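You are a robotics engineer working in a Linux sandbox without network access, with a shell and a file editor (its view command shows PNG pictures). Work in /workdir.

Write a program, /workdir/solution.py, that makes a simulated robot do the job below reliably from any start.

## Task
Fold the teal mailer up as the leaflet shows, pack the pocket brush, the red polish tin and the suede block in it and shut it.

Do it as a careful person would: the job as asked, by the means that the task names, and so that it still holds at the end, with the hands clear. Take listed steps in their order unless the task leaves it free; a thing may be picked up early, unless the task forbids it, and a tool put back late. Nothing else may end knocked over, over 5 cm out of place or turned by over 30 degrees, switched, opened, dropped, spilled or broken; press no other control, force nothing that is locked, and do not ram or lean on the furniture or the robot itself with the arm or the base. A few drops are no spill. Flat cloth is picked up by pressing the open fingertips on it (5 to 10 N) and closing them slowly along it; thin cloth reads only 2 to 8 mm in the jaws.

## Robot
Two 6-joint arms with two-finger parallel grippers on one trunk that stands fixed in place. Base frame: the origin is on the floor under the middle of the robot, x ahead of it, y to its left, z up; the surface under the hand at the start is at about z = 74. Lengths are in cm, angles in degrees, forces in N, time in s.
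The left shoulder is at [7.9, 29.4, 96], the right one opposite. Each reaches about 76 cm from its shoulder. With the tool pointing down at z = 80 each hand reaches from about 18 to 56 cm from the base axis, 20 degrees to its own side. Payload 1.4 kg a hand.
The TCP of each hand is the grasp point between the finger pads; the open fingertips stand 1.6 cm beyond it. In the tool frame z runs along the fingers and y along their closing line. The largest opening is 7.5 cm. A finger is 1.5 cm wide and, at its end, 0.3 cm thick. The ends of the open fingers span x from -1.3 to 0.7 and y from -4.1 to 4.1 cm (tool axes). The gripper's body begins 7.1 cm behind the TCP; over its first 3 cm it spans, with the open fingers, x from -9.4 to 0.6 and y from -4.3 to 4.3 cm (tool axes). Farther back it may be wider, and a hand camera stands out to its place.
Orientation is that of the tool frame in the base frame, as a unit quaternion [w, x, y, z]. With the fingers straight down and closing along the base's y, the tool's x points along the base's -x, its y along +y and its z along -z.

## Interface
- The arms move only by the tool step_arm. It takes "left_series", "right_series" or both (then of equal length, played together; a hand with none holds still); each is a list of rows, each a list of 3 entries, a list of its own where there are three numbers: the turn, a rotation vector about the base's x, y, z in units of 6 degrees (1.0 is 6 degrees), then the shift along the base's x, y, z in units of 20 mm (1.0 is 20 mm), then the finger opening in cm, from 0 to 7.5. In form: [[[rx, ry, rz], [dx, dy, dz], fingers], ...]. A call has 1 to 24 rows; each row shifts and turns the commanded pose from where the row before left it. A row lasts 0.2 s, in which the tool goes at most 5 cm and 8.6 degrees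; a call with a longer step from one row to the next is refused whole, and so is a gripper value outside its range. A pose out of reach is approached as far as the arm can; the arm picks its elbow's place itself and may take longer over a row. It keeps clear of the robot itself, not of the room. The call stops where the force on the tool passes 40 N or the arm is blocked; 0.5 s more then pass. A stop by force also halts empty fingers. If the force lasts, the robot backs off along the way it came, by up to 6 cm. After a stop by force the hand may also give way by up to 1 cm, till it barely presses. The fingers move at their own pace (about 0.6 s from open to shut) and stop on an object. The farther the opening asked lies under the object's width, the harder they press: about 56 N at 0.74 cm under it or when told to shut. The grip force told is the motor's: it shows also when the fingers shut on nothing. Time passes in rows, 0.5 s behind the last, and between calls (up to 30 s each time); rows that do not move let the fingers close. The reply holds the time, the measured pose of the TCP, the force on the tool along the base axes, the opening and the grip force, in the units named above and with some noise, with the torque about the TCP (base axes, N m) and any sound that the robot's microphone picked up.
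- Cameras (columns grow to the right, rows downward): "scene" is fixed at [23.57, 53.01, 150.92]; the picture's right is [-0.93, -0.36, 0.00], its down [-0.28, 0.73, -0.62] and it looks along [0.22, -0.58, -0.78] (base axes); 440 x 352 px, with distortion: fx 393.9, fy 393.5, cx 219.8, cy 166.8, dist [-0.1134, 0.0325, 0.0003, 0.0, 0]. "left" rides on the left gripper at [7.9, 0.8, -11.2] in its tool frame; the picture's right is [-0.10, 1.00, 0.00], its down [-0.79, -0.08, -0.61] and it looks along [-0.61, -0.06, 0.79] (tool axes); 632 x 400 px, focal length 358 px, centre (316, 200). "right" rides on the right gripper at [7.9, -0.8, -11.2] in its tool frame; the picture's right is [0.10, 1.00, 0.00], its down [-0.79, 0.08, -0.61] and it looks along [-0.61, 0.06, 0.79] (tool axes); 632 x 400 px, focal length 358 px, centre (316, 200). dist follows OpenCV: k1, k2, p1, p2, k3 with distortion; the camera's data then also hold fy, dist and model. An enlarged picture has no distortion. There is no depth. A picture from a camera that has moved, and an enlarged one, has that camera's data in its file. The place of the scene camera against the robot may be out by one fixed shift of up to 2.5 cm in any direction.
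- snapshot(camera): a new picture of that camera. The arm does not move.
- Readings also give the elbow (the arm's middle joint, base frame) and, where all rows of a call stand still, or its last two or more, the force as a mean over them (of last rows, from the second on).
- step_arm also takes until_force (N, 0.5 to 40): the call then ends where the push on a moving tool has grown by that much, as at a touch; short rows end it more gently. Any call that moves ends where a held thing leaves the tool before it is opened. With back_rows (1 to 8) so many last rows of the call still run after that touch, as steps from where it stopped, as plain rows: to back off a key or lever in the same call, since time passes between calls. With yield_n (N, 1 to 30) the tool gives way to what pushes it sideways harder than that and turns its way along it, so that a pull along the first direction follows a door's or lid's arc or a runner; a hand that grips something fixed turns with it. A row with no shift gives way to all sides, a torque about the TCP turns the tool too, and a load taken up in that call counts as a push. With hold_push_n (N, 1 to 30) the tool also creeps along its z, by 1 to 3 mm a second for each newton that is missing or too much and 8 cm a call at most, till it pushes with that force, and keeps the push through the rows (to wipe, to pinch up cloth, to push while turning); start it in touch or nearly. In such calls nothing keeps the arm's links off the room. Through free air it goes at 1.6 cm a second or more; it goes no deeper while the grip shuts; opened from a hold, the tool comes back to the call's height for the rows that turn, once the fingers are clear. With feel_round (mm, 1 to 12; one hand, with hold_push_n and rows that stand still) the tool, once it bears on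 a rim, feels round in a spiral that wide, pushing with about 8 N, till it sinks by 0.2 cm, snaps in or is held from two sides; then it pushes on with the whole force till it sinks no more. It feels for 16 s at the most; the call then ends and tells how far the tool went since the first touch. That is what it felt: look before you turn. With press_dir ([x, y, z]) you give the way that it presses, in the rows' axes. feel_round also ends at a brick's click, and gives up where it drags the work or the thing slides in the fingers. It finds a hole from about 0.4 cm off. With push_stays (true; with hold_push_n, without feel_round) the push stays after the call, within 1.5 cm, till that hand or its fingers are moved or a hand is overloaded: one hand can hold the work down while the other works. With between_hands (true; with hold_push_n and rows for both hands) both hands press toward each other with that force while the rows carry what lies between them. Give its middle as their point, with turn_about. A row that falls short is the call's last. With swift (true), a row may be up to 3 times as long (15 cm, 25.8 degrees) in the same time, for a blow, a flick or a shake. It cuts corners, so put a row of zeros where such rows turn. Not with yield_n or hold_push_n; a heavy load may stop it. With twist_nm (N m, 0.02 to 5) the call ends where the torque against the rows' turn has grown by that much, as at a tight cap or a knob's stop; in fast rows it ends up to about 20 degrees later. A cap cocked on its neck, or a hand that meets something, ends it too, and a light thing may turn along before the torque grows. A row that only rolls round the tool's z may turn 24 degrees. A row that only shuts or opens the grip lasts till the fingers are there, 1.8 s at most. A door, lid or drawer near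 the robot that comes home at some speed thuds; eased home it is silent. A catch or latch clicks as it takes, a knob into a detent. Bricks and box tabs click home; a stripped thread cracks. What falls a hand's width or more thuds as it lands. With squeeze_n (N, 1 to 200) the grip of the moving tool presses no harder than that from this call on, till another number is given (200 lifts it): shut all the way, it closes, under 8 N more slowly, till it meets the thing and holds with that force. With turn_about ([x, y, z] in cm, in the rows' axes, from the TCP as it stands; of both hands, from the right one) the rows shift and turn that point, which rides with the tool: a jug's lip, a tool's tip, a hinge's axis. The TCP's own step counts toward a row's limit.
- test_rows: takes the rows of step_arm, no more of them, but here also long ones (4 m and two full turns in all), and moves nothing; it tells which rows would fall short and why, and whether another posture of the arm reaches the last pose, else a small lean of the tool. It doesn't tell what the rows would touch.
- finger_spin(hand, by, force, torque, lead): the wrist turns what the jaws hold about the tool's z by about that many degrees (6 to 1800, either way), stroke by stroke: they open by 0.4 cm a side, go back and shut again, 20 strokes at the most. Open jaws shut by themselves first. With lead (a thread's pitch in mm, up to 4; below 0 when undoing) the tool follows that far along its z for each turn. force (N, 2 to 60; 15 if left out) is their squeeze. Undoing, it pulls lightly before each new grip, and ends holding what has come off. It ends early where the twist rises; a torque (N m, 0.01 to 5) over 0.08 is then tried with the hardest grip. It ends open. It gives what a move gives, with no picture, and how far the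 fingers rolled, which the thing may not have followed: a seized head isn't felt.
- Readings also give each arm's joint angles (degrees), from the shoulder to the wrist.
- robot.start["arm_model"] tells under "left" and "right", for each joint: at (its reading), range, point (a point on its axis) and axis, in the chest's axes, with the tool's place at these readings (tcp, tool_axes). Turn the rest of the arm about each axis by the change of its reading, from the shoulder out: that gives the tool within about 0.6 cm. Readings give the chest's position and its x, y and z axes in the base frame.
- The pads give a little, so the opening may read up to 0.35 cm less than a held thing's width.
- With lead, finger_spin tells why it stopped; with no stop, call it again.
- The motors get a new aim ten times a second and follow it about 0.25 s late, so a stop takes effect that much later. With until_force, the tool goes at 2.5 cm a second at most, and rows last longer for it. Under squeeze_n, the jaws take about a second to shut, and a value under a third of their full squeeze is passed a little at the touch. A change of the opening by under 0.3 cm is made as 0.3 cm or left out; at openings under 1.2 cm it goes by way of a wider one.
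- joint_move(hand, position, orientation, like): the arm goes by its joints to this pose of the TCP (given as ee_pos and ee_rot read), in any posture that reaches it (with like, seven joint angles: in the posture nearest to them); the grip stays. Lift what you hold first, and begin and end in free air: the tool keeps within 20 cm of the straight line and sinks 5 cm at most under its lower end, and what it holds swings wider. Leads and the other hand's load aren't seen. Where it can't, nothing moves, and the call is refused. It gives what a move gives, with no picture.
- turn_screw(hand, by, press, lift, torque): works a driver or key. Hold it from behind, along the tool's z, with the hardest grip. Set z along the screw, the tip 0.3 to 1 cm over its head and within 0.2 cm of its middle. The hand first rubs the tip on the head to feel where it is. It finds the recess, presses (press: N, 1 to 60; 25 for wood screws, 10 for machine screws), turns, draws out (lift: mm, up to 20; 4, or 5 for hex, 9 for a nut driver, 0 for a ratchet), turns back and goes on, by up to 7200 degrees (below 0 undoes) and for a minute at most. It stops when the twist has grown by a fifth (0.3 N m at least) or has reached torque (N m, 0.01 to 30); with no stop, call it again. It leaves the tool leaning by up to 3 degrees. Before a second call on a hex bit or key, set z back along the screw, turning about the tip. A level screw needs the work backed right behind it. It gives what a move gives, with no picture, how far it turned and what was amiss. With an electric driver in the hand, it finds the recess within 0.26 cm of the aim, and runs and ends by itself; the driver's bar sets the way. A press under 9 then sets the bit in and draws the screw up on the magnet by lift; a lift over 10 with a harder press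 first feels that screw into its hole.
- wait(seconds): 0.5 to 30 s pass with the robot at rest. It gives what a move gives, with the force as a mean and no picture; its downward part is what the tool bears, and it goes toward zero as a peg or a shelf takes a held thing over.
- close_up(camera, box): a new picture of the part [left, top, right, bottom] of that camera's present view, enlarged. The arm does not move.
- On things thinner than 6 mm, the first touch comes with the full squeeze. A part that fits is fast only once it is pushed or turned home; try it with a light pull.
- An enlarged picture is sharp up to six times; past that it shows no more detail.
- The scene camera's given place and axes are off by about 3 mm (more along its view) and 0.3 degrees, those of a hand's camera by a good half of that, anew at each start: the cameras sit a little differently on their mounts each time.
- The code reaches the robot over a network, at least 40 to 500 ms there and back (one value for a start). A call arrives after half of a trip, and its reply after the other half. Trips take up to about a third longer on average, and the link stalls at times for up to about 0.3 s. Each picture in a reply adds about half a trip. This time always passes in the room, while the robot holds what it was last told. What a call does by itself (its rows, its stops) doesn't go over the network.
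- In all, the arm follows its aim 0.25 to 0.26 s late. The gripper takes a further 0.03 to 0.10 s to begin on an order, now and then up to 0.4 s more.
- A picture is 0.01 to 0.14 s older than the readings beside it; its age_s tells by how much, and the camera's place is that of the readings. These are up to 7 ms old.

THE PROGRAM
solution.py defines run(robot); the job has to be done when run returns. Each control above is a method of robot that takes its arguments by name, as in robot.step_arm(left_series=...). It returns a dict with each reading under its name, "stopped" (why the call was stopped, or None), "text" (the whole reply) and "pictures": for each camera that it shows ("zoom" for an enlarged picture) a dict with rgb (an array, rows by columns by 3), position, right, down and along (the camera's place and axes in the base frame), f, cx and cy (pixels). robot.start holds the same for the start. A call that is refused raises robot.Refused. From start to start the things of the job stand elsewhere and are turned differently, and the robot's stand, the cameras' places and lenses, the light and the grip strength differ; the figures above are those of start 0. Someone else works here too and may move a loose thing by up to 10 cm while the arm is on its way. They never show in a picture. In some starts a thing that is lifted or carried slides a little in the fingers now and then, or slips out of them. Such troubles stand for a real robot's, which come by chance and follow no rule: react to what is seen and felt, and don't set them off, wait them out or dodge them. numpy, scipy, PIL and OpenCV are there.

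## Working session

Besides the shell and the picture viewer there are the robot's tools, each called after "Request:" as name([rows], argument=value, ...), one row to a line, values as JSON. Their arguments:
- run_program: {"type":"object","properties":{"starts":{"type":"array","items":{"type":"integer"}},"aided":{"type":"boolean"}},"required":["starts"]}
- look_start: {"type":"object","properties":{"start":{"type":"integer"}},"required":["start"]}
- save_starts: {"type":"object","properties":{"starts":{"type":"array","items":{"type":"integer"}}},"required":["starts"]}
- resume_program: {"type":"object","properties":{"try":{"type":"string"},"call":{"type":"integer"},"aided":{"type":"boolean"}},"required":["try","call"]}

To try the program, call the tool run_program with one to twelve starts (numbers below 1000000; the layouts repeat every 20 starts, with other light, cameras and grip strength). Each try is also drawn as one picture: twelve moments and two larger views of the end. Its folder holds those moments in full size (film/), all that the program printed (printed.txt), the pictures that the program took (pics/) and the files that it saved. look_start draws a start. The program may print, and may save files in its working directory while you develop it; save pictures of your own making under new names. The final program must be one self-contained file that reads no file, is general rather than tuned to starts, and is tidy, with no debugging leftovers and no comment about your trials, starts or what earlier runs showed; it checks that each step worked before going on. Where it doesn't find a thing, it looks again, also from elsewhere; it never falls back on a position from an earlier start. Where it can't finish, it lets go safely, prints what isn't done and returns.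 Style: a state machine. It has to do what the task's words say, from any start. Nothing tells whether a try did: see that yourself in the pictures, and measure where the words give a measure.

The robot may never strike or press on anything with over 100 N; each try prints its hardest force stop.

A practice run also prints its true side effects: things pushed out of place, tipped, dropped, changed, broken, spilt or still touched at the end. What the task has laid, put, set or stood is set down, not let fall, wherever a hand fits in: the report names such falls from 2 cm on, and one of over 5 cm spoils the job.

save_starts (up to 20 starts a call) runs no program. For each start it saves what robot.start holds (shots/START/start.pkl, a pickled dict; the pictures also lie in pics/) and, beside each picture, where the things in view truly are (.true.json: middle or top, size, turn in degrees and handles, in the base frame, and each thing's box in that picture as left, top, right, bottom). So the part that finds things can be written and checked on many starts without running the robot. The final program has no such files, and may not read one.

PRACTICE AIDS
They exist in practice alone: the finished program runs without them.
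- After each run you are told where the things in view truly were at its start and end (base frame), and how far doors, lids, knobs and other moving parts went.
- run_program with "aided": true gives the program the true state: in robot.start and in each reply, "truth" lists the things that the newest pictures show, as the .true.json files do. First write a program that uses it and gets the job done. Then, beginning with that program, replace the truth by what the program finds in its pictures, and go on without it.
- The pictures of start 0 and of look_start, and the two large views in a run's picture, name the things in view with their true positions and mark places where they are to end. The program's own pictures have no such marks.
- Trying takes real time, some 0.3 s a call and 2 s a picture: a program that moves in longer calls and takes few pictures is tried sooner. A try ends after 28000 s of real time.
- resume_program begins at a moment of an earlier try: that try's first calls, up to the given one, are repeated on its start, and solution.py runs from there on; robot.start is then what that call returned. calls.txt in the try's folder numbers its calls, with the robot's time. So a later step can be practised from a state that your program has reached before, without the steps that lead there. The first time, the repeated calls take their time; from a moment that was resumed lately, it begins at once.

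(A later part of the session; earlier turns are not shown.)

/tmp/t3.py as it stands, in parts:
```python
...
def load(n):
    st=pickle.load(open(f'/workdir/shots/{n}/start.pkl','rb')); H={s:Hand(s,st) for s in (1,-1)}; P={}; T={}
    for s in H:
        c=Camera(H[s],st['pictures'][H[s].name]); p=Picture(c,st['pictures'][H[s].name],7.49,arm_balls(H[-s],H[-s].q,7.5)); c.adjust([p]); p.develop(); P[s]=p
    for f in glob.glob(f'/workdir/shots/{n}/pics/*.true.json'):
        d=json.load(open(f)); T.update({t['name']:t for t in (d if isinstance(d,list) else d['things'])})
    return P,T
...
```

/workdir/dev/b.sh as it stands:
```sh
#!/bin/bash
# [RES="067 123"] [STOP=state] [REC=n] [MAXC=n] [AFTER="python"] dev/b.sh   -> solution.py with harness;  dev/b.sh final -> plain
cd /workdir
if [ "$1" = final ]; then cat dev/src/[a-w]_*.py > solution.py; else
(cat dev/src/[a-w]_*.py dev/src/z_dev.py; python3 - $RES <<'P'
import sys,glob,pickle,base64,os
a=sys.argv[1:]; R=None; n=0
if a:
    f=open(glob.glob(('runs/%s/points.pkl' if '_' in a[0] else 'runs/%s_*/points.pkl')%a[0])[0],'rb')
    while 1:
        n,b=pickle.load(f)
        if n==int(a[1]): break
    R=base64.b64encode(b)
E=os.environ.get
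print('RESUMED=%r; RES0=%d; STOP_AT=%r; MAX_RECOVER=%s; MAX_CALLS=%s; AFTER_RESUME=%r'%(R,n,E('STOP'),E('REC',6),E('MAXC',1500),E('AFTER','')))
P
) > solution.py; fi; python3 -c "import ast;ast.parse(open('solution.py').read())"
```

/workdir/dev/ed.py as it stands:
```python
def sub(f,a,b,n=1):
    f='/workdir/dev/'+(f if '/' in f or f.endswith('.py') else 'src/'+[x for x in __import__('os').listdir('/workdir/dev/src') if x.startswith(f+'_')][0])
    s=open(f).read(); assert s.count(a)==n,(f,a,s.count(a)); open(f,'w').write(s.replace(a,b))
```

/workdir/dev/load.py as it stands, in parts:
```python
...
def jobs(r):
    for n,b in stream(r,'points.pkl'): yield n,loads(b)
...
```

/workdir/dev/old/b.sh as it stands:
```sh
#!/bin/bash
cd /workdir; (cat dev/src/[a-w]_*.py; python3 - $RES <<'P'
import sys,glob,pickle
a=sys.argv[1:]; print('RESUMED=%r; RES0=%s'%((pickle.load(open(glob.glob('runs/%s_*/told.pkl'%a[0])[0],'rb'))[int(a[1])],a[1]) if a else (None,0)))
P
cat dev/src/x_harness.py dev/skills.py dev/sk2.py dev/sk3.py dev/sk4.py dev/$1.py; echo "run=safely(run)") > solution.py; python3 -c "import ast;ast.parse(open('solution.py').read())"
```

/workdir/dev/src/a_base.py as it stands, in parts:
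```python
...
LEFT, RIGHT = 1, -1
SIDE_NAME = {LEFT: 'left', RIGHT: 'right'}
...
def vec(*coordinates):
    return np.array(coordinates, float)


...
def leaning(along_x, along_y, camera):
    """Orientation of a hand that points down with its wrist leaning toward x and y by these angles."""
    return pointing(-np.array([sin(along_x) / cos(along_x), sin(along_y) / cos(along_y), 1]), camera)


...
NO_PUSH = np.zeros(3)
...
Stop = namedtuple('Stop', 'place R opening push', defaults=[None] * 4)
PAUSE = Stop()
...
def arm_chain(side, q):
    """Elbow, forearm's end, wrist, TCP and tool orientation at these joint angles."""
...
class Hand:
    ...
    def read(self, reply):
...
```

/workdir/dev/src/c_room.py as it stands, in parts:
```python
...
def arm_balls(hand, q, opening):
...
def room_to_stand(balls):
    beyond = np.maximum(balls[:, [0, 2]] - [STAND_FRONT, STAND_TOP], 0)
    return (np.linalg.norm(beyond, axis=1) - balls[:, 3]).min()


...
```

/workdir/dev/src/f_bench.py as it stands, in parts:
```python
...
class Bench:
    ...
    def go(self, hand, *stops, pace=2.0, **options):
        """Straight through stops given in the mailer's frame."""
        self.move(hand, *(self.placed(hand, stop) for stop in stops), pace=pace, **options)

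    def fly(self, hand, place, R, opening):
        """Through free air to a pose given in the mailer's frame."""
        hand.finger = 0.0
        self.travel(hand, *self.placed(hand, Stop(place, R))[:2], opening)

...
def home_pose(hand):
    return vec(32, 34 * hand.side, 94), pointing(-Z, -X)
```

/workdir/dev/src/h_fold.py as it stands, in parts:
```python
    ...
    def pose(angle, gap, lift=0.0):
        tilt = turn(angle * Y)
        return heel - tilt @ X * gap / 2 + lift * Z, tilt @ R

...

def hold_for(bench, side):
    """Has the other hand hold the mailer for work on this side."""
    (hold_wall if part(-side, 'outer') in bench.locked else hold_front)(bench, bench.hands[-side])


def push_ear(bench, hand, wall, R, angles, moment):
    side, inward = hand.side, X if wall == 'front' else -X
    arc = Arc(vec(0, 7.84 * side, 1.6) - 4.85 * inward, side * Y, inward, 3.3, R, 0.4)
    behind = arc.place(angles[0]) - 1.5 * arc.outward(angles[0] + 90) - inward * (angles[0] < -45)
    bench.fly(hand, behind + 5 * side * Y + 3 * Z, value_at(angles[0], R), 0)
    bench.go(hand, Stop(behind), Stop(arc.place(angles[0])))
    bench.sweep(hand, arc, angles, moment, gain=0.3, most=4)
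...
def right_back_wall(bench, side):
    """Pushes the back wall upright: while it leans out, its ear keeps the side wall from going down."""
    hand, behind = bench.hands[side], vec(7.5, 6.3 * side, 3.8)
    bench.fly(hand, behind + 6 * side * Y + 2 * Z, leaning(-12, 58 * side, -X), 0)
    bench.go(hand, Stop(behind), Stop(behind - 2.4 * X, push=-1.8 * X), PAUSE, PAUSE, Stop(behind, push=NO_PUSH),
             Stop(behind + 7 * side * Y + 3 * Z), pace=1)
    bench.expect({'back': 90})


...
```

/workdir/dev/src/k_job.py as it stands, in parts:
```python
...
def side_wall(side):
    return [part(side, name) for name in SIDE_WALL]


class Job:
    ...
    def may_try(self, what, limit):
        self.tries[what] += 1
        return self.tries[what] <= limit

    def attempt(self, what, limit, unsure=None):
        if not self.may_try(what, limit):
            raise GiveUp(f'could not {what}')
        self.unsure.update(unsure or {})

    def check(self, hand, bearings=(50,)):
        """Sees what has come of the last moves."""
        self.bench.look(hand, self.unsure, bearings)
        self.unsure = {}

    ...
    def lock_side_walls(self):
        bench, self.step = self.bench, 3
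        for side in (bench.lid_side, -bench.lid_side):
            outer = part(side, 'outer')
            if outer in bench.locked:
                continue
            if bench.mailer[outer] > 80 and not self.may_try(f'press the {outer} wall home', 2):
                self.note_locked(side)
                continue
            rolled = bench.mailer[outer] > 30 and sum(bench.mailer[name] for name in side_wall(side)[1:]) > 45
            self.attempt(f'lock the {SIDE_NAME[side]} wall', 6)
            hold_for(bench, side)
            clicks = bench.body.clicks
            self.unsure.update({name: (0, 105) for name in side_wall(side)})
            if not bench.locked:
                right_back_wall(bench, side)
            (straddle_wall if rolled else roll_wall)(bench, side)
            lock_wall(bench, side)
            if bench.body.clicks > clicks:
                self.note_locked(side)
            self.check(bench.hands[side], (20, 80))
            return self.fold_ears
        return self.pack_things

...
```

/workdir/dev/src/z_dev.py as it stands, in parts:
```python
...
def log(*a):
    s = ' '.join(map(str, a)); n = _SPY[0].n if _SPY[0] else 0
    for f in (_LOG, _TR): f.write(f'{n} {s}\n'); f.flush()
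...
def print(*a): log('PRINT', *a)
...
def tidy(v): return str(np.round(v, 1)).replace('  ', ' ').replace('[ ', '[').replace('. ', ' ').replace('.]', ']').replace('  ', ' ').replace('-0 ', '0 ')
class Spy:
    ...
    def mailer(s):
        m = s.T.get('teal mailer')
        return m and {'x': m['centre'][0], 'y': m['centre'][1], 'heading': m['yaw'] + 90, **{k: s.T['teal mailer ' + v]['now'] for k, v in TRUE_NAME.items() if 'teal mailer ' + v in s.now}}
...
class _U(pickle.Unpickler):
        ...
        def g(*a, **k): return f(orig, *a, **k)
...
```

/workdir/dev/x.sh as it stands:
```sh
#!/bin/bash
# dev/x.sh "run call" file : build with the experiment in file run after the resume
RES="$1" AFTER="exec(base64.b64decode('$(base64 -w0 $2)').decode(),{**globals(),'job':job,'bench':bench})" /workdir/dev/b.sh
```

```bash
cd /workdir; for s in 20 21 24 25 29 33 34 36 37 38; do echo "== $s"; grep -E " B=" runs/089_start$s/trace.txt | sed -E 's/^([0-9]+) +([a-z_]+:[0-9]+)[^ ]* .* (B=[0-9]+).*/\1 \2 \3/' | grep -v saw | tail -n +6 | tr '\n' ';' | cut -c1-520; echo; done
```

```text
== 20
195 raise_back:16 B=42;196 raise_back:16 B=53;197 raise_back:16 B=69;198 raise_back:16 B=93;199 raise_back:16 B=111;200 raise_back:16 B=137;203 raise_back:21 B=148;204 raise_back:21 B=154;205 raise_back:21 B=168;206 raise_back:26 B=98;215 raise_front:19 B=94;236 push_ear:6 B=93;242 push_ear:6 B=84;267 push_ear:6 B=89;274 push_ear:6 B=84;287 right_back_wall:4 B=89;545 shut_lid:28 B=92;

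== 21
147 raise_back:16 B=42;148 raise_back:16 B=54;149 raise_back:16 B=71;150 raise_back:16 B=93;151 raise_back:16 B=113;152 raise_back:16 B=138;155 raise_back:21 B=148;156 raise_back:21 B=154;157 raise_back:21 B=168;158 raise_back:26 B=95;167 raise_front:19 B=91;194 push_ear:6 B=82;221 push_ear:6 B=86;226 push_ear:6 B=84;239 right_back_wall:4 B=92;254 lock_wall:6 B=91;

== 24
158 raise_back:16 B=42;159 raise_back:16 B=54;160 raise_back:16 B=71;161 raise_back:16 B=97;162 raise_back:16 B=116;163 raise_back:16 B=139;164 raise_back:17 B=140;166 raise_back:21 B=149;167 raise_back:21 B=155;168 raise_back:21 B=169;169 raise_back:26 B=96;178 raise_front:19 B=92;205 push_ear:6 B=82;229 push_ear:5 B=87;237 push_ear:6 B=82;250 right_back_wall:4 B=89;465 fold_tuck:6 B=91;

== 25
176 raise_back:16 B=35;177 raise_back:16 B=43;178 raise_back:16 B=56;179 raise_back:16 B=95;180 raise_back:16 B=111;181 raise_back:16 B=136;182 raise_back:17 B=138;184 raise_back:21 B=147;185 raise_back:21 B=154;186 raise_back:21 B=166;187 raise_back:26 B=97;196 raise_front:19 B=92;223 push_ear:6 B=82;248 push_ear:6 B=87;255 push_ear:6 B=82;283 lock_wall:6 B=84;290 lock_side_walls:20 B=88;450 fold_tuck:6 B=90;513 shut_lid:28 B=91;

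== 29
179 raise_back:16 B=42;180 raise_back:16 B=54;181 raise_back:16 B=68;182 raise_back:16 B=92;183 raise_back:16 B=113;184 raise_back:16 B=138;187 raise_back:21 B=148;188 raise_back:21 B=153;189 raise_back:21 B=165;190 raise_back:26 B=95;199 raise_front:19 B=91;210 hold_front:18 B=89;226 push_ear:6 B=82;250 push_ear:5 B=85;258 push_ear:6 B=82;293 lock_side_walls:20 B=88;462 slip_off:3 B=90;

== 33
214 raise_back:16 B=42;215 raise_back:16 B=54;216 raise_back:16 B=70;217 raise_back:16 B=93;218 raise_back:16 B=113;219 raise_back:16 B=138;221 slide_out:1 B=140;222 raise_back:21 B=149;223 raise_back:21 B=154;224 raise_back:21 B=169;225 raise_back:26 B=96;234 raise_front:19 B=92;261 push_ear:6 B=82;285 push_ear:5 B=85;288 push_ear:6 B=87;293 push_ear:6 B=83;321 lock_wall:6 B=86;329 lock_side_walls:20 B=88;491 fold_tuck:6 B=90;554 shut_lid:28 B=92;

== 34
181 raise_back:16 B=42;182 raise_back:16 B=53;183 raise_back:16 B=68;184 raise_back:16 B=90;185 raise_back:16 B=108;186 raise_back:16 B=137;189 raise_back:21 B=147;190 raise_back:21 B=153;191 raise_back:21 B=166;192 raise_back:26 B=96;201 raise_front:19 B=91;228 push_ear:6 B=83;255 push_ear:6 B=74;257 push_ear:4 B=70;260 push_ear:6 B=74;262 fold_ears:9 B=72;273 right_back_wall:4 B=81;295 lock_side_walls:20 B=83;309 lock_side_walls:20 B=88;468 fold_tuck:6 B=90;533 shut_lid:28 B=92;

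== 36
190 raise_back:16 B=42;191 raise_back:16 B=54;192 raise_back:16 B=69;193 raise_back:16 B=92;194 raise_back:16 B=112;195 raise_back:16 B=137;198 raise_back:21 B=148;199 raise_back:21 B=153;200 raise_back:21 B=168;201 raise_back:26 B=96;210 raise_front:19 B=91;221 hold_front:18 B=89;237 push_ear:6 B=82;261 push_ear:5 B=87;269 push_ear:6 B=81;282 right_back_wall:4 B=84;305 lock_side_walls:20 B=88;460 fold_tuck:6 B=90;514 shut_lid:28 B=92;

== 37
204 raise_back:16 B=43;205 raise_back:16 B=53;206 raise_back:16 B=69;207 raise_back:16 B=90;208 raise_back:16 B=110;209 raise_back:16 B=138;212 raise_back:21 B=148;213 raise_back:21 B=154;214 raise_back:21 B=166;215 raise_back:26 B=96;224 raise_front:19 B=92;251 push_ear:6 B=84;276 push_ear:6 B=87;283 push_ear:6 B=78;296 right_back_wall:4 B=81;365 right_back_wall:4 B=79;373 lock_wall:20 B=81;379 right_back_wall:4 B=79;

== 38
164 raise_back:16 B=42;165 raise_back:16 B=53;166 raise_back:16 B=70;167 raise_back:16 B=94;168 raise_back:16 B=115;169 raise_back:16 B=138;172 raise_back:21 B=148;173 raise_back:21 B=154;174 raise_back:21 B=168;175 raise_back:26 B=96;184 raise_front:19 B=90;211 push_ear:6 B=83;236 push_ear:6 B=86;243 push_ear:6 B=78;256 right_back_wall:4 B=80;278 lock_side_walls:20 B=82;283 right_back_wall:4 B=80;335 lock_side_walls:20 B=82;340 right_back_wall:4 B=80;349 lock_side_walls:20 B=82;
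```

```bash
cd /workdir && grep -h "right_back_wall" runs/089_start*/trace.txt | cut -c1-140
```

```text
286   right_back_wall:3/fly |l e[0.2 0 0 ] F[0 0 1] g0.0 | 
287   right_back_wall:4 |l e[-0.1 0.3 -0.2] F[0 0 1] g0.0 | B=89
238   right_back_wall:3/fly |r e[-0.1 0.1 -0.1] F[1 1 1] g0.0 | 
239   right_back_wall:4 |r e[-0.2 0.1 -0.2] F[0 -2 2] g0.0 | B=92
249   right_back_wall:3/fly |r e[-0.1 -0.2 -0.2] F[2 2 -0] g0.0 | 
250   right_back_wall:4 |r e[0 -0.1 -0.3] F[-2 -2 1] g0.0 | B=89
267   right_back_wall:3/fly |l e[-0.2 0 -0.3] F[0 -1 1] g0.0 | 
268   right_back_wall:4 |l e[-0.1 0.1 -0.6] F[-1 1 1] g0.0 | 
270   right_back_wall:3/fly |r e[-0.1 -0.1 0 ] F[0 1 0] g0.0 | 
271   right_back_wall:4 |r e[-0.3 -0.2 -0.2] F[-1 -1 1] g0.0 | 
305   right_back_wall:3/fly |l e[0.3 0.1 -0.1] F[0 -2 -0] g0.0 | 
306   right_back_wall:4 |l e[-0.1 0.1 -0.4] F[-1 2 1] g0.0 | 
272   right_back_wall:3/fly |l e[0 0.2 -0.1] F[1 -2 0] g0.0 | 
273   right_back_wall:4 |l e[-0.1 0.1 -0.5] F[0 1 1] g0.0 | B=81
299   right_back_wall:3/fly |l e[-0.1 0.1 -0.2] F[1 -2 -1] g0.0 | 
300   right_back_wall:4 |l e[0 0.3 -0.4] F[1 0 1] g0.0 | 
281   right_back_wall:3/fly |r e[0 -0.3 0 ] F[1 2 0] g0.0 | 
282   right_back_wall:4 |r e[-0.2 -0.1 -0.3] F[0 -1 2] g0.0 | B=84
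295   right_back_wall:3/fly |r e[0 -0.2 -0.1] F[1 2 0] g0.0 | 
296   right_back_wall:4 |r e[0 -0.2 -0.3] F[-1 -1 1] g0.0 | M[43.1 -0.5 0.1 1 0 ] B=81
322   right_back_wall:3/fly |r e[-0.1 0 -0.5] F[0 1 -1] g0.0 | 
323   right_back_wall:4 |r e[0.1 -0.1 -0.4] F[-1 -1 2] g0.0 | 
336   right_back_wall:3/fly |r e[0 0.1 -0.2] F[1 1 -1] g0.0 | RBE=90
337   right_back_wall:4 |r e[0 -0.2 -0.3] F[-1 -1 1] g0.0 | RO=50
350   right_back_wall:3/fly |r e[-0.2 -0.1 -0.1] F[0 1 -1] g0.0 | 
351   right_back_wall:4 |r e[0.1 -0.3 -0.3] F[-1 0 1] g0.0 | 
364   right_back_wall:3/fly |r e[-0.2 0.1 0.2] F[0 1 -1] g0.0 | 
365   right_back_wall:4 |r e[-0.1 -0.2 -0.1] F[0 -1 1] g0.0 | B=79
378   right_back_wall:3/fly |r e[-0.1 0.2 0 ] F[0 0 -1] g0.0 | 
379   right_back_wall:4 |r e[-0.1 -0.1 0 ] F[-1 -2 2] g0.0 | B=79
255   right_back_wall:3/fly |l e[-0.1 0.2 -0.3] F[2 -3 -0] g0.0 | 
256   right_back_wall:4 |l e[0.1 0.1 -0.3] F[0 1 1] g0.0 | B=80
282   right_back_wall:3/fly |l e[0 0 -0.2] F[0 -1 -1] g0.0 | 
283   right_back_wall:4 |l e[0.1 0.1 -0.3] F[0 1 1] g0.0 | B=80
296   right_back_wall:3/fly |l e[-0.1 -0.2 -0.1] F[0 0 -0] g0.0 | 
297   right_back_wall:4 |l e[0.1 0 -0.4] F[-1 2 2] g0.0 | 
310   right_back_wall:3/fly |l e[0 0.1 -0.3] F[0 -1 -1] g0.0 | 
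311   right_back_wall:4 |l e[0.2 0 -0.3] F[-1 2 2] g0.0 | 
325   right_back_wall:3/fly |l e[-0.1 -0.3 -0.1] F[-1 0 -1] g0.0 | 
326   right_back_wall:4 |l e[0.4 0 0.1] F[-1 2 2] g0.0 | M[43.2 -0.4 0.1 -2 0 ] LT=36
339   right_back_wall:3/fly |l e[0 -0.2 -0.2] F[-2 1 -1] g0.0 | 
340   right_back_wall:4 |l e[0.3 -0.1 -0.4] F[-1 2 2] g0.0 | B=80
300   right_back_wall:3/fly |r e[0.3 -0.1 0.2] F[1 2 -0] g0.0 | 
301   right_back_wall:4 |r e[0.2 0 -0.1] F[0 -1 1] g0.0 | B=92
```

```bash
cd /workdir && cat > /tmp/a1.py <<'E'
side=RIGHT; hand=bench.hands[side]
log('holds',[(h.name,v.part) for h,v in bench.holds.items()], bench.mailer['back'], bench.mailer['lid'])
behind = vec(7.5, 6.3 * side, 3.8)
bench.fly(hand, behind + 6 * side * Y + 2 * Z, leaning(-12, 58 * side, -X), 0)
bench.go(hand, Stop(behind))
def st():
    t=_SPY[0].mailer(); log('   B %.1f L %.1f W %.1f ears %.0f %.0f'%(t['back'],t['lid'],t.get('right wing',-99),t.get('right back ear',-99),t.get('left back ear',-99)), tidy([t['x'],t['y'],t['heading']]), tidy(hand.pose[0]))
st()
for a,p in ((6.0,0),(5.5,1),(5.1,1.8),(5.1,3),(5.1,4.5),(5.1,6)):
    bench.go(hand, Stop(vec(a,6.3*side,3.8), push=-p*X), PAUSE, pace=1); st()
bench.go(hand, Stop(behind, push=NO_PUSH), PAUSE, pace=1); st()
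bench.go(hand, Stop(behind + 7 * side * Y + 3 * Z), pace=1); st()
job.state=None
E
dev/x.sh "089_start37 294" /tmp/a1.py
```

```text
(no output)
```

Request:
resume_program(try="089_start37", call=294, aided=true)

```text
start 37: the program crashed; ended at 632 s after 3 calls; force stops 0; side effects: care box front is still touched; care box back is still touched; care box right dust is still touched; picture: runs/090_start37/film.png
truly, at the start (base frame, cm): teal mailer middle [39.2, -1.1, 74.1], turned 106.0 degrees; pocket brush middle [40.6, 28.8, 75.0], turned -20.0 degrees; teal mailer inside top [38.8, -1.2, 74.2], turned 106.0 degrees; red polish tin middle [34.2, -28.9, 74.9], turned 92.0 degrees; suede block middle [45.6, -26.2, 74.9], turned -125.0 degrees; teal mailer right back ear middle [29.4, 6.4, 74.1], turned to 0.0 degrees (shut 90.0, open 0.0); teal mailer right lid wing middle [22.3, 3.5, 74.1], turned to 0.0 degrees (shut 90.0, open 0.0); teal mailer back wall middle [32.0, -3.2, 74.1], turned to -0.0 degrees (shut 90.0, open 0.0); teal mailer lid middle [25.0, -5.2, 74.1], turned to -0.0 degrees (shut 90.0, open 0.0); teal mailer right outer wall middle [36.2, 9.1, 74.1], turned to -0.0 degrees (shut 90.0, open 0.0); teal mailer right wall top middle [35.4, 11.9, 74.1], turned to -0.0 degrees (shut 90.0, open 0.0); teal mailer left lid wing middle [27.4, -14.1, 74.1], turned to 0.0 degrees (shut 90.0, open 0.0); teal mailer left back ear middle [34.9, -12.7, 74.1], turned to 0.0 degrees (shut 90.0, open 0.0); teal mailer right inner wall middle [34.6, 14.5, 74.1], turned to -0.0 degrees (shut 90.0, open 0.0); teal mailer left inner wall middle [43.7, -16.8, 74.1], turned to -0.0 degrees (shut 90.0, open 0.0); teal mailer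 left wall top middle [42.9, -14.1, 74.1], turned to -0.0 degrees (shut 90.0, open 0.0)
truly, at the end (base frame, cm): teal mailer middle [43.1, -0.5, 74.1], turned -89.0 degrees; pocket brush middle [40.7, 38.1, 75.0], turned -90.0 degrees; teal mailer inside top [43.5, -0.5, 74.2], turned -89.0 degrees; red polish tin middle [35.3, -40.3, 74.9], turned 170.0 degrees; suede block middle [47.5, -37.1, 74.9], turned -90.0 degrees; teal mailer right back ear middle [46.2, -8.3, 76.7], turned to 89.4 degrees (shut 90.0, open 0.0); teal mailer left front ear middle [40.1, 7.4, 76.5], turned to 87.6 degrees (shut 90.0, open 0.0); teal mailer front wall middle [38.2, -0.6, 76.7], turned to 89.8 degrees (shut 90.0, open 0.0); teal mailer right lid wing middle [48.9, -9.5, 84.1], turned to -3.1 degrees (shut 90.0, open 0.0); teal mailer right outer wall middle [43.3, -11.2, 74.1], turned to 0.6 degrees (shut 90.0, open 0.0); teal mailer left outer wall middle [42.8, 10.2, 74.1], turned to 0.3 degrees (shut 90.0, open 0.0); teal mailer left back ear middle [45.8, 7.5, 76.7], turned to 88.3 degrees (shut 90.0, open 0.0); teal mailer back wall middle [48.1, -0.4, 76.7], turned to 86.4 degrees (shut 90.0, open 0.0); teal mailer right front ear middle [40.5, -8.5, 76.5], turned to 86.6 degrees (shut 90.0, open 0.0); teal mailer right wall top middle [43.4, -14.0, 74.2], turned to -0.0 degrees (shut 90.0, open 0.0); teal mailer left wall top middle [42.8, 13.0, 74.1], turned to -0.0 degrees (shut 90.0, open 0.0)
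truly, parts that move: teal mailer right back ear turns from 90 (shut) to 0 (open) degrees: 0 at the start, -55.9 to 172 on the way, 89.4 at the end; teal mailer right lid wing turns from 90 (shut) to 0 (open) degrees: 0 at the start, -3.1 to 0.2 on the way, -3.1 at the end; teal mailer back wall turns from 90 (shut) to 0 (open) degrees: -0 at the start, -0 to 165.9 on the way, 86.4 at the end; teal mailer lid turns from 90 (shut) to 0 (open) degrees: -0 at the start, -0 to 4.8 on the way, 0.3 at the end; teal mailer right outer wall turns from 90 (shut) to 0 (open) degrees: -0 at the start, -0 to 0.9 on the way, 0.6 at the end; teal mailer right wall top turns from 90 (shut) to 0 (open) degrees: -0 at the start, -0 to -0 on the way, -0 at the end; teal mailer left lid wing turns from 90 (shut) to 0 (open) degrees: 0 at the start, 0 to 0.1 on the way, 0.1 at the end; teal mailer left back ear turns from 90 (shut) to 0 (open) degrees: 0 at the start, -55.9 to 170.4 on the way, 88.3 at the end
Traceback (most recent call last):
  File "solution.py", line 2681, in run
    if RESUMED: exec(AFTER_RESUME, _G, {'job': job, 'bench': job.bench})
                ~~~~^^^^^^^^^^^^^^^^^^^^^^^^^^^^^^^^^^^^^^^^^^^^^^^^^^^^
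  File "<string>", line 1, in <module>
  File "<string>", line 10, in <module>
  File "<string>", line 7, in st
KeyError: 'lid'
```

```bash
cd /workdir && d=$(ls -d runs/090* | head -1); echo $d; cut -c1-150 $d/trace.txt
```

```text
runs/090_start37
294 holds [('left', 'front')] 77.52373955914233 1.1961889619289632
295   <module>:3/fly |r e[0.1 -0.1 0 ] F[1 2 0] g0.0 | M[43 -0.6 0.1 1 0 ] F=90 B=78 LFE=88 LBE=88 RBE=90 brush[40.7 38.1 75 0 0 ] tin[35.3 -40.3 74.9
296   <module>:4 |r e[0.2 -0.7 -0.3] F[2 5 -2] g0.0 | B=80
296    B 79.8 L 0.3 W 0.2 ears 89 88 [43.1 -0.5 1 ] [51.3 -7 77.5]
297   <module>:9 |r e[0.3 -0.5 -0.4] F[1 4 -2] g0.0 | B=86 RFE=87 RW=-3
```

```bash
cd /workdir && cat > /tmp/a1.py <<'E'
side=RIGHT; hand=bench.hands[side]
behind = vec(7.5, 6.6 * side, 2.7)
bench.fly(hand, behind + 6 * side * Y + 2 * Z, leaning(-12, 58 * side, -X), 0)
bench.go(hand, Stop(behind))
def st():
    T=_SPY[0].T; g=lambda k:T['teal mailer '+k]['now']; t=_SPY[0].mailer()
    log('   B %.1f L %.1f W %.1f'%(g('back wall'),g('lid'),g('right lid wing')), tidy([t['x'],t['y'],t['heading']]), tidy(hand.pose[0]))
st()
for a,p in ((6.0,0),(5.5,1),(5.1,1.8),(5.1,3),(5.1,4.5)):
    bench.go(hand, Stop(vec(a,6.6*side,2.7), push=-p*X), PAUSE, pace=1); st()
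bench.go(hand, Stop(behind, push=NO_PUSH), PAUSE, pace=1); st()
bench.go(hand, Stop(behind + 7 * side * Y + 2 * Z), pace=1); st()
job.check(hand,(70,))
job.state=None
E
dev/x.sh "089_start37 294" /tmp/a1.py
```

```text
(no output)
```

Request:
resume_program(try="089_start37", call=294, aided=true)

```text
start 37: the program ran to its end; ended at 646 s after 11 calls; force stops 0; side effects: care box front is still touched; picture: runs/091_start37/film.png
truly, at the start (base frame, cm): teal mailer middle [39.2, -1.1, 74.1], turned 106.0 degrees; pocket brush middle [40.6, 28.8, 75.0], turned -20.0 degrees; teal mailer inside top [38.8, -1.2, 74.2], turned 106.0 degrees; red polish tin middle [34.2, -28.9, 74.9], turned 92.0 degrees; suede block middle [45.6, -26.2, 74.9], turned -125.0 degrees; teal mailer right back ear middle [29.4, 6.4, 74.1], turned to 0.0 degrees (shut 90.0, open 0.0); teal mailer right lid wing middle [22.3, 3.5, 74.1], turned to 0.0 degrees (shut 90.0, open 0.0); teal mailer back wall middle [32.0, -3.2, 74.1], turned to -0.0 degrees (shut 90.0, open 0.0); teal mailer lid middle [25.0, -5.2, 74.1], turned to -0.0 degrees (shut 90.0, open 0.0); teal mailer right outer wall middle [36.2, 9.1, 74.1], turned to -0.0 degrees (shut 90.0, open 0.0); teal mailer right wall top middle [35.4, 11.9, 74.1], turned to -0.0 degrees (shut 90.0, open 0.0); teal mailer left lid wing middle [27.4, -14.1, 74.1], turned to 0.0 degrees (shut 90.0, open 0.0); teal mailer left back ear middle [34.9, -12.7, 74.1], turned to 0.0 degrees (shut 90.0, open 0.0); teal mailer right inner wall middle [34.6, 14.5, 74.1], turned to -0.0 degrees (shut 90.0, open 0.0); teal mailer left inner wall middle [43.7, -16.8, 74.1], turned to -0.0 degrees (shut 90.0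, open 0.0); teal mailer left wall top middle [42.9, -14.1, 74.1], turned to -0.0 degrees (shut 90.0, open 0.0)
truly, at the end (base frame, cm): teal mailer middle [42.8, -0.6, 74.1], turned -90.0 degrees; pocket brush middle [40.7, 38.1, 75.0], turned -90.0 degrees; teal mailer inside top [43.2, -0.6, 74.2], turned -90.0 degrees; red polish tin middle [35.3, -40.3, 74.9], turned 170.0 degrees; suede block middle [47.5, -37.1, 74.9], turned -90.0 degrees; teal mailer left front ear middle [40.1, 7.3, 76.5], turned to 87.6 degrees (shut 90.0, open 0.0); teal mailer front wall middle [38.0, -0.6, 76.7], turned to 90.3 degrees (shut 90.0, open 0.0); teal mailer left outer wall middle [42.9, 10.1, 74.1], turned to 0.3 degrees (shut 90.0, open 0.0); teal mailer left back ear middle [45.5, 7.3, 76.5], turned to 88.3 degrees (shut 90.0, open 0.0); teal mailer left wall top middle [42.9, 12.9, 74.1], turned to -0.0 degrees (shut 90.0, open 0.0); teal mailer back wall middle [47.6, -0.7, 76.7], turned to 92.1 degrees (shut 90.0, open 0.0); teal mailer left inner wall middle [42.9, 15.7, 74.1], turned to -0.0 degrees (shut 90.0, open 0.0); teal mailer left lid wing middle [47.5, 8.5, 84.2], turned to 0.1 degrees (shut 90.0, open 0.0); teal mailer lid middle [47.4, -0.7, 84.0], turned to -1.2 degrees (shut 90.0, open 0.0); teal mailer right front ear middle [40.0, -8.6, 76.5], turned to 86.6 degrees (shut 90.0, open 0.0); teal mailer right back ear middle [45.4, -8.5, 76.5], turned to 89.5 degrees (shut 90.0, open 0.0)
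truly, parts that move: teal mailer right back ear turns from 90 (shut) to 0 (open) degrees: 0 at the start, 0 to 89.5 on the way, 89.5 at the end; teal mailer right lid wing turns from 90 (shut) to 0 (open) degrees: 0 at the start, -1.2 to 0.1 on the way, -1.2 at the end; teal mailer back wall turns from 90 (shut) to 0 (open) degrees: -0 at the start, -0 to 92.2 on the way, 92.1 at the end; teal mailer lid turns from 90 (shut) to 0 (open) degrees: -0 at the start, -1.2 to 0.3 on the way, -1.2 at the end; teal mailer right outer wall turns from 90 (shut) to 0 (open) degrees: -0 at the start, -0 to 0.6 on the way, 0.5 at the end; teal mailer right wall top turns from 90 (shut) to 0 (open) degrees: -0 at the start, -0 to -0 on the way, -0 at the end; teal mailer left lid wing turns from 90 (shut) to 0 (open) degrees: 0 at the start, 0 to 0.1 on the way, 0.1 at the end; teal mailer left back ear turns from 90 (shut) to 0 (open) degrees: 0 at the start, 0 to 88.3 on the way, 88.3 at the end
```

```bash
cd /workdir && d=$(ls -d runs/091* | head -1); echo $d; cut -c1-150 $d/trace.txt
```

```text
runs/091_start37
295   <module>:2/fly |r e[0.1 -0.2 -0.1] F[1 2 -0] g0.0 | M[43 -0.6 0.1 1 0 ] F=90 B=78 LFE=88 LBE=88 RFE=87 RBE=90 brush[40.7 38.1 75 0 0 ] tin[35.3 
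296   <module>:3 |r e[0.3 -0.3 0.1] F[1 3 -2] g0.0 | 
296    B 78.3 L 0.3 W 0.1 [43 -0.5 1 ] [51.4 -7 76.8]
297   <module>:9 |r e[0 -0.3 -0.4] F[1 2 -1] g0.0 | B=89
297    B 88.9 L 0.3 W 0.1 [43 -0.5 1 ] [49.6 -6.9 76.3]
298   <module>:9 |r e[0.2 -0.3 -0.2] F[-1 2 -1] g0.0 | B=92
298    B 92.2 L 0.3 W -0.9 [43 -0.5 1 ] [49.3 -6.9 76.5]
299   <module>:9 |r e[0.4 -0.3 -0.1] F[-3 1 -1] g0.0 | M[42.9 -0.6 0.2 0 2 ] F=92
299    B 92.2 L 0.3 W 0.1 [42.9 -0.6 0 ] [49.1 -6.9 76.6]
300   <module>:9 |r e[0.3 -0.3 0 ] F[-4 2 -1] g0.0 | 
300    B 92.2 L 0.3 W -0.4 [42.9 -0.6 0 ] [48.9 -7 76.7]
301   <module>:9 |r e[0 -0.4 -0.1] F[-5 2 -1] g0.0 | 
301    B 92.2 L 0.3 W -0.9 [42.8 -0.6 -1 ] [48.7 -7 76.6]
302   <module>:10 |r e[0.4 -0.4 -0.2] F[1 1 0] g0.0 | M[42.8 -0.6 0.1 -1 0 ] F=90
302    B 92.1 L -1.2 W -1.2 [42.8 -0.6 -1 ] [51.4 -7 76.5]
303   <module>:11 |r e[0 -0.1 -0.2] F[0 -1 2] g0.0 | 
303    B 92.1 L -1.2 W -1.2 [42.8 -0.6 -1 ] [51.1 -13.7 78.5]
304   <module>:12/check |r e[-0.1 0 0.2] F[0 0 -1] g7.5 | 
305  saw <module>:12/check [43.2 -0.2 359.5] d[0.4 0.4 -0.5]  m56/0.95 0.1s
305 DONE t=645 {'X': 43, 'Y': -1, 'H': 0, 'F': 90, 'B': 92, 'L': -1, 'LO': 0, 'LT': 0, 'LI': 0, 'LFE': 88, 'LBE': 88, 'LW': 0, 'RFE': 87, 'RBE': 90}
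```

```bash
cd /workdir && python3 - <<'E'
exec(open('/workdir/dev/ed.py').read())
sub('h', """    hand, behind = bench.hands[side], vec(7.5, 6.3 * side, 3.8)
""", """    hand, behind = bench.hands[side], vec(7.5, 6.6 * side, 2.7)  # low enough to pass under the wing
""")
sub('h', """Stop(behind - 2.4 * X, push=-1.8 * X), PAUSE, PAUSE, Stop(behind, push=NO_PUSH),
             Stop(behind + 7 * side * Y + 3 * Z), pace=1)""", """Stop(behind - 2.3 * X, push=-1.5 * X), PAUSE, PAUSE, Stop(behind, push=NO_PUSH),
             Stop(behind + 7 * side * Y + 2 * Z), pace=1)""")
sub('k', """            rolled = bench.mailer[outer] > 30 and sum(bench.mailer[name] for name in side_wall(side)[1:]) > 45
            self.attempt(f'lock the {SIDE_NAME[side]} wall', 6)
            hold_for(bench, side)
            clicks = bench.body.clicks
            self.unsure.update({name: (0, 105) for name in side_wall(side)})
            if not bench.locked:
                right_back_wall(bench, side)
            (straddle_wall if rolled else roll_wall)(bench, side)
""", """            hold_for(bench, side)
            if not bench.locked and bench.mailer['back'] < 87.5 and self.may_try('right the back wall', 4):
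                self.unsure.update({'back': (65, 100)})
                right_back_wall(bench, side)
                self.check(bench.hands[side], (70,))
                return self.lock_side_walls
            self.attempt(f'lock the {SIDE_NAME[side]} wall', 6, {name: (0, 105) for name in side_wall(side)})
            rolled = bench.mailer[outer] > 30 and sum(bench.mailer[name] for name in side_wall(side)[1:]) > 45
            clicks = bench.body.clicks
            (straddle_wall if rolled else roll_wall)(bench, side)
""")
E
grep -n -B1 -A3 -m2 "meet" runs/089_start35/trace.txt | cut -c1-330 | head -20; echo; grep -n -B2 -A3 -m3 "meet" runs/089_start39/trace.txt | cut -c1-260 | head -24; head -c 1500 runs/089_start35/calls.txt
```

```text
19-20   trial_pictures:8/travel |l e[-0.1 -0.1 0 ] F[0 0 -2] g7.5 | 
20:22 NOTE {'left hand out of reach, approached as far as the arm can': "row 4 (row 4: the arm would meet the robot's body; short by 0.5 cm and 2.0 degrees)", 'head pan, tilt': [1.4, 66.1]}
21-22   trial_pictures:8/travel |l e[0 0 0] F[0 0 0] g7.5 | 
22-22  calibrate_on_blank brush? tin? block? [0 0 0 0 0 0] [0 0 0 0 0 0]
23:22 SETBACK row 4 (row 4: the arm would meet the robot's body; short by 0.5 cm and 2.0 degrees) ['advance', 'find_mailer', 'survey', 'calibrate_on_blank', 'trial_pictures', 'travel', 'play', 'halt']
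24-22 STATE find_mailer t=26 upset
25-23 NOTE {'head pan, tilt': [1.4, 66.1]}
26-23   clear_hands:11 |l e[0 0 0] F[0 0 -1] g7.5 | 

79-106 STATE clear_way t=184 
80-107   view:3/views |r e[0.1 0 0 ] F[0 0 2] g7.5 | 
81:109 NOTE {'right hand out of reach, approached as far as the arm can': "row 2 (row 2: the arm would meet the robot's body; short by 1.9 cm and 0.0 degrees)"}
82-109   view:3/views |r e[0 0 0] F[0 0 0] g7.5 | 
83-109  locate brush[61.5 28.9 65.8]d[0.2 0.4 0.8] tin[26.6 -25.6 0.2]d[0.7 0.2 0 ] block[50.9 -18.9 139.2]d[1.5 -0.8 -64.8]
84:109 SETBACK row 2 (row 2: the arm would meet the robot's body; short by 1.9 cm and 0.0 degrees) ['advance', 'clear_way', 'locate', 'view', 'views', 'travel', 'play', 'halt']
85-109 STATE clear_way t=187 upset
86-110   clear_hands:11 |l e[0 0 0] F[0 0 -0] g7.5 | 
87-111   clear_hands:12/back_off |l e[-0.1 0.2 0 ] F[0 0 1] g7.5 | 
--
96-121  saw recover:10/check [35.8 5.1 270.8] d[0.4 0 -0.2]  m174/1.00 0.0s
97-121 STATE clear_way t=205 
98:122 NOTE {'right hand out of reach, approached as far as the arm can': "row 5 (row 5: the arm would meet the robot's body; short by 0.4 cm and 0.0 degrees)"}
99-122   view:3/views |r e[0 0 0] F[0 0 0] g7.5 | 
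100-122  locate brush[61.5 28.9 65.8]d[0.2 0.4 0.8] tin[26.6 -25.6 0.2]d[0.7 0.2 0 ] block[50.9 -18.9 139.2]d[1.5 -0.8 -64.8]
101-122 SETBACK row 5 (row 5: the arm would meet the robot's body; short by 0.4 cm and 0.0 degrees) ['advance', 'clear_way', 'locate', 'view', 'views', 'travel', 'play', 'halt']
1 1.2 s step_arm
2 1.4 s snapshot
3 1.7 s snapshot
4 3.3 s step_arm
5 3.5 s snapshot
6 3.7 s snapshot
7 6.1 s step_arm
8 6.3 s snapshot
9 6.6 s snapshot
10 8.2 s step_arm
11 8.3 s snapshot
12 8.6 s snapshot
13 12.2 s step_arm
14 16.1 s step_arm
15 16.3 s snapshot
16 18.6 s step_arm
17 18.7 s snapshot
18 20.5 s step_arm
19 20.6 s snapshot
20 24.4 s step_arm
21 24.6 s snapshot
22 26.1 s step_arm
23 27.0 s step_arm
24 28.7 s step_arm
25 30.4 s step_arm
26 31.2 s joint_move
27 32.1 s step_arm
28 33.8 s step_arm
29 35.0 s step_arm
30 35.9 s joint_move
31 38.0 s step_arm
32 38.1 s snapshot
33 38.4 s snapshot
34 39.9 s step_arm
35 40.1 s snapshot
36 40.4 s snapshot
37 42.8 s step_arm
38 43.0 s snapshot
39 43.2 s snapshot
40 44.8 s step_arm
41 45.0 s snapshot
42 45.2 s snapshot
43 49.1 s step_arm
44 53.1 s step_arm
45 53.3 s snapshot
46 55.6 s step_arm
47 55.8 s snapshot
48 57.6 s step_arm
49 57.7 s snapshot
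50 61.5 s step_arm
51 61.7 s snapshot
52 63.2 s step_arm
53 64.1 s step_arm
54 65.8 s step_arm
55 67.4 s step_arm
56 68.3 s joint_move
57 70.4 s step_arm
58 70.6 s snapshot
59 70.8 s snapshot
60 72.4 s step_arm
61 72.6 s snapshot
62 72.8 s snapshot
63 75.3 s step_arm
64 75.4 s snapshot
65 75.7 s snapshot
66 77.5 s step_arm
67 77.6 s snapshot
68 77.8 s snapshot
69 81.2 s step_arm
70 82.0 s joint_move
71 85.9 s step_arm
72 86.1 s snapshot
73 88.2 s step_arm
74 88.4 s snapshot
75 90.2 s step_arm
76 90.4 s snapshot
77 94.1 s step_arm
78 94.3 s snapshot
79 95.8 s step_arm
80 96.7 s st
```

```bash
cd /workdir && cat dev/load.py | head -60; python3 - <<'E'
import pickle
s=pickle.load(open('/workdir/shots/0/start.pkl','rb'))
print([k for k in s]); print(s['text'][:1500])
E
```

```text
import os,sys
os.makedirs('/tmp/dry',exist_ok=True); os.chdir('/tmp/dry'); RESUMED=None; RES0=0
exec(open('/workdir/dev/lib.py').read()); exec(compile(open('/workdir/dev/src/z_dev.py').read(),'z_dev','exec'))
import builtins; print=builtins.print; np.set_printoptions(precision=2,suppress=True,linewidth=170)
for _k,_v in _ORIG.items(): _G[_k]=_v
def rundir(r): return sorted(glob.glob('/workdir/runs/%s*'%r))[0]
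def stream(r,name):
    f=open(rundir(r)+'/'+name,'rb')
    while 1:
        try: yield pickle.load(f)
        except EOFError: return
def jobs(r):
    for n,b in stream(r,'points.pkl'): yield n,loads(b)
def job_at(r,k): return next(loads(b) for n,b in stream(r,'points.pkl') if n==k)
def resumed(r): return int(next(stream(r,'points.pkl'))[0]>0 and not glob.glob(rundir(r)+'/pics/000_*'))
def pic(r,t):
    n,cam,q,gap,arm=t; p=Picture.__new__(Picture); p.n=n; p.camera,p.q,p.gap,p.other_arm=cam,q,gap,arm
    p.rgb=cv2.imread(sorted((f for f in glob.glob(rundir(r)+'/pics/*.png') if '/000_' not in f),key=lambda f:int(os.path.basename(f).split('_')[0]))[n+resumed(r)])[...,::-1].copy(); p.develop(); return p
OFFS={}
def seen(r):
    for b in stream(r,'seen.pkl'): yield loads(b)
def shot(r,n,job,gap=7.5):
    import json
    f=glob.glob(rundir(r)+'/pics/%03d_*.png'%n)[0]; s=json.load(open(f[:-4]+'.json')); s['rgb']=cv2.imread(f)[...,::-1].copy()
    for k in ('position','right','down','along'): s[k]=np.array(s[k])
    b=job.bench; h=b.hands[1 if 'left' in f else -1]; o=b.other(h)
    return Picture(b.cameras[h],s,gap,arm_balls(o,o.q,o.gap))
def draw(p,pts,col=(0,0,255),im=None):
    im=p.rgb[...,::-1].copy() if im is None else im; cv2.polylines(im,[np.int32(hull(p.pixels(pts)))],True,col,1); return im
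['stopped', 'text', 'time', 'left_ee_pos', 'left_ee_rot', 'left_contact_force', 'left_wrist_torque', 'left_finger_gap', 'left_gripper_force', 'left_joint angles', 'left_elbow', 'right_ee_pos', 'right_ee_rot', 'right_contact_force', 'right_wrist_torque', 'right_finger_gap', 'right_gripper_force', 'right_joint angles', 'right_elbow', 'chest position', 'chest axes', 'pictures', 'arm_model']
time: 0.0
left_ee_pos: [34.33, 19.76, 95.17]
left_ee_rot: [0.004, 0.002, 1.0, 0.003]
left_contact_force: [-0.7, 0.8, -0.1]
left_wrist_torque: [-0.03, 0.01, -0.01]
left_finger_gap: 7.49
left_gripper_force: 0.1
left_joint angles: [17.6, 15.4, 0.0, 93.3, 70.9, 90.5, 17.4]
left_elbow: [14.59, 27.31, 121.4]
right_ee_pos: [29.93, -14.67, 102.34]
right_ee_rot: [0.0, -0.002, 1.0, 0.006]
right_contact_force: [0.2, -0.6, -0.1]
right_wrist_torque: [0.02, 0.0, -0.02]
right_finger_gap: 7.49
right_gripper_force: 0.0
right_joint angles: [28.2, 11.5, 0.0, 81.9, 86.2, 89.4, 28.0]
right_elbow: [12.39, -26.6, 121.9]
chest position: [-0.0, 0.01, 96.0]
chest axes: [[1.0, -0.0004, 0.0], [0.0004, 1.0, 0.0], [0.0, 0.0, 1.0]]
```

```bash
cd /workdir && cat > /tmp/t1.py <<'E'
exec(open('/workdir/dev/load.py').read())
for r,side in (('089_start35',1),('089_start39',-1)):
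    for n,j in jobs(r):
        if j.upset:
            for h in j.bench.hands.values():
                if h.adrift and np.linalg.norm(h.pose[0]-home_pose(h)[0])>3:
                    b=arm_balls(h,h.q,h.gap); i=np.argmin(b[:,0]-b[:,3]); el,fo,wr,tcp,R=arm_chain(h.side,h.q)
                    print(r,n,h.name,'q',h.q.round(0),'tip',h.pose[0].round(0),'elb',el.round(0),'fore',fo.round(0),'wr',wr.round(0),'stand %.1f'%room_to_stand(b),'ball',i,b[i].round(0), 'cam',b[11].round(0))
E
python3 /tmp/t1.py; grep -l "head pan" runs/089*/log.txt; grep -h "meet" runs/0[78]*/log.txt | cut -c1-150 | sed -E 's/^[0-9]+ //' | sort | uniq -c | sort -rn | head -5;  grep -l "meet" runs/0[6789]*/log.txt
```

```text
089_start35 22 left q [ -5. -19. 136.  56.  67.  -2.] tip [23. 25. 91.] elb [ -0.  29. 121.] fore [ 24.  32. 115.] wr [ 25.  32. 108.] stand 5.7 ball 38 [ -0.  29. 121.   5.] cam [ 12.  29. 102.   2.]
089_start35 52 left q [ -5. -19. 136.  57.  68.  -2.] tip [23. 25. 91.] elb [ -1.  29. 121.] fore [ 24.  32. 115.] wr [ 25.  32. 108.] stand 5.5 ball 38 [ -1.  29. 121.   5.] cam [ 12.  29. 102.   2.]
089_start35 79 left q [ -6. -19. 136.  56.  67.  -3.] tip [23. 25. 91.] elb [ -0.  29. 121.] fore [ 24.  32. 115.] wr [ 25.  32. 108.] stand 5.7 ball 38 [ -0.  29. 121.   5.] cam [ 12.  29. 102.   2.]
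089_start39 109 left q [ 35.   8. 102.  60.  81. -44.] tip [33. 12. 93.] elb [ 11.  27. 122.] fore [ 31.  12. 119.] wr [ 32.  12. 112.] stand 12.7 ball 38 [ 11.  27. 122.   5.] cam [ 31.  24. 104.   2.]
089_start39 109 right q [  6. -13. 140.  46.  90.  -6.] tip [ 25. -28.  86.] elb [  2. -30. 122.] fore [ 25. -28. 112.] wr [ 26. -28. 105.] stand 6.3 ball 38 [  2. -30. 122.   5.] cam [ 14. -30.  98.   2.]
089_start39 122 left q [ 35.   8. 102.  60.  81. -44.] tip [33. 12. 93.] elb [ 11.  27. 122.] fore [ 31.  12. 119.] wr [ 32.  11. 112.] stand 12.6 ball 38 [ 11.  27. 122.   5.] cam [ 31.  24. 104.   2.]
089_start39 122 right q [ 11. -16. 137.  53.  91.   1.] tip [ 24. -27.  88.] elb [  1. -31. 121.] fore [ 25. -26. 114.] wr [ 25. -26. 107.] stand 5.4 ball 38 [  1. -31. 121.   5.] cam [ 13. -28. 100.   2.]
089_start39 135 left q [ 35.   8. 102.  59.  81. -43.] tip [33. 12. 93.] elb [ 11.  27. 122.] fore [ 31.  12. 119.] wr [ 32.  11. 112.] stand 12.5 ball 38 [ 11.  27. 122.   5.] cam [ 30.  24. 104.   2.]
089_start39 135 right q [ 11. -15. 136.  53.  92.   1.] tip [ 24. -27.  88.] elb [  1. -31. 121.] fore [ 25. -26. 114.] wr [ 26. -26. 107.] stand 5.5 ball 38 [  1. -31. 121.   5.] cam [ 13. -28. 100.   2.]
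089_start39 148 left q [ 36.   8. 102.  60.  81. -43.] tip [32. 12. 93.] elb [ 11.  27. 122.] fore [ 31.  12. 119.] wr [ 32.  11. 112.] stand 12.4 ball 38 [ 11.  27. 122.   5.] cam [ 30.  24. 104.   2.]
089_start39 148 right q [ 11. -15. 137.  52.  91.   1.] tip [ 24. -27.  88.] elb [  1. -31. 122.] fore [ 25. -26. 114.] wr [ 26. -26. 106.] stand 5.6 ball 38 [  1. -31. 122.   5.] cam [ 13. -28. 100.   2.]
089_start39 413 right q [ 18. -15. 137.  51.  91.   1.] tip [ 24. -24.  88.] elb [  1. -32. 122.] fore [ 24. -24. 113.] wr [ 25. -24. 106.] stand 5.0 ball 38 [  1. -31. 122.   5.] cam [ 13. -27. 100.   2.]
runs/089_start35/log.txt
      2 SETBACK row 4 (row 4: the arm would meet the robot's body; short by 0.5 cm and 2.0 degrees) ['advance', 'find_mailer', 'survey', 'calibrate_on_blan
      2 SETBACK row 17 (row 17: the arm would meet the robot's body; short by 0.9 cm and 0.0 degrees) ['fold_flaps', 'hold_lid', 'hold_wall', 'fly', 'trav
      2 SETBACK row 17 (row 17: the arm would meet the robot's body; short by 0.5 cm and 0.0 degrees) ['fold_flaps', 'hold_lid', 'hold_wall', 'fly', 'trav
      2 SETBACK row 11 (row 11: the arm would meet the robot's body; short by 2.4 cm and 5.0 degrees) ['fold_flaps', 'hold_lid', 'hold_wall', 'fly', 'trav
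      2 SETBACK row 10 (row 10: the arm would meet the robot's body; short by 2.8 cm and 6.0 degrees) ['advance', 'pack_things', 'locate', 'view', 'views'
runs/071_start9/log.txt
runs/073_start4/log.txt
runs/079_start1/log.txt
runs/082_start10/log.txt
runs/082_start11/log.txt
runs/082_start12/log.txt
runs/082_start6/log.txt
runs/082_start7/log.txt
runs/085_start12/log.txt
runs/089_start35/log.txt
runs/089_start39/log.txt
```

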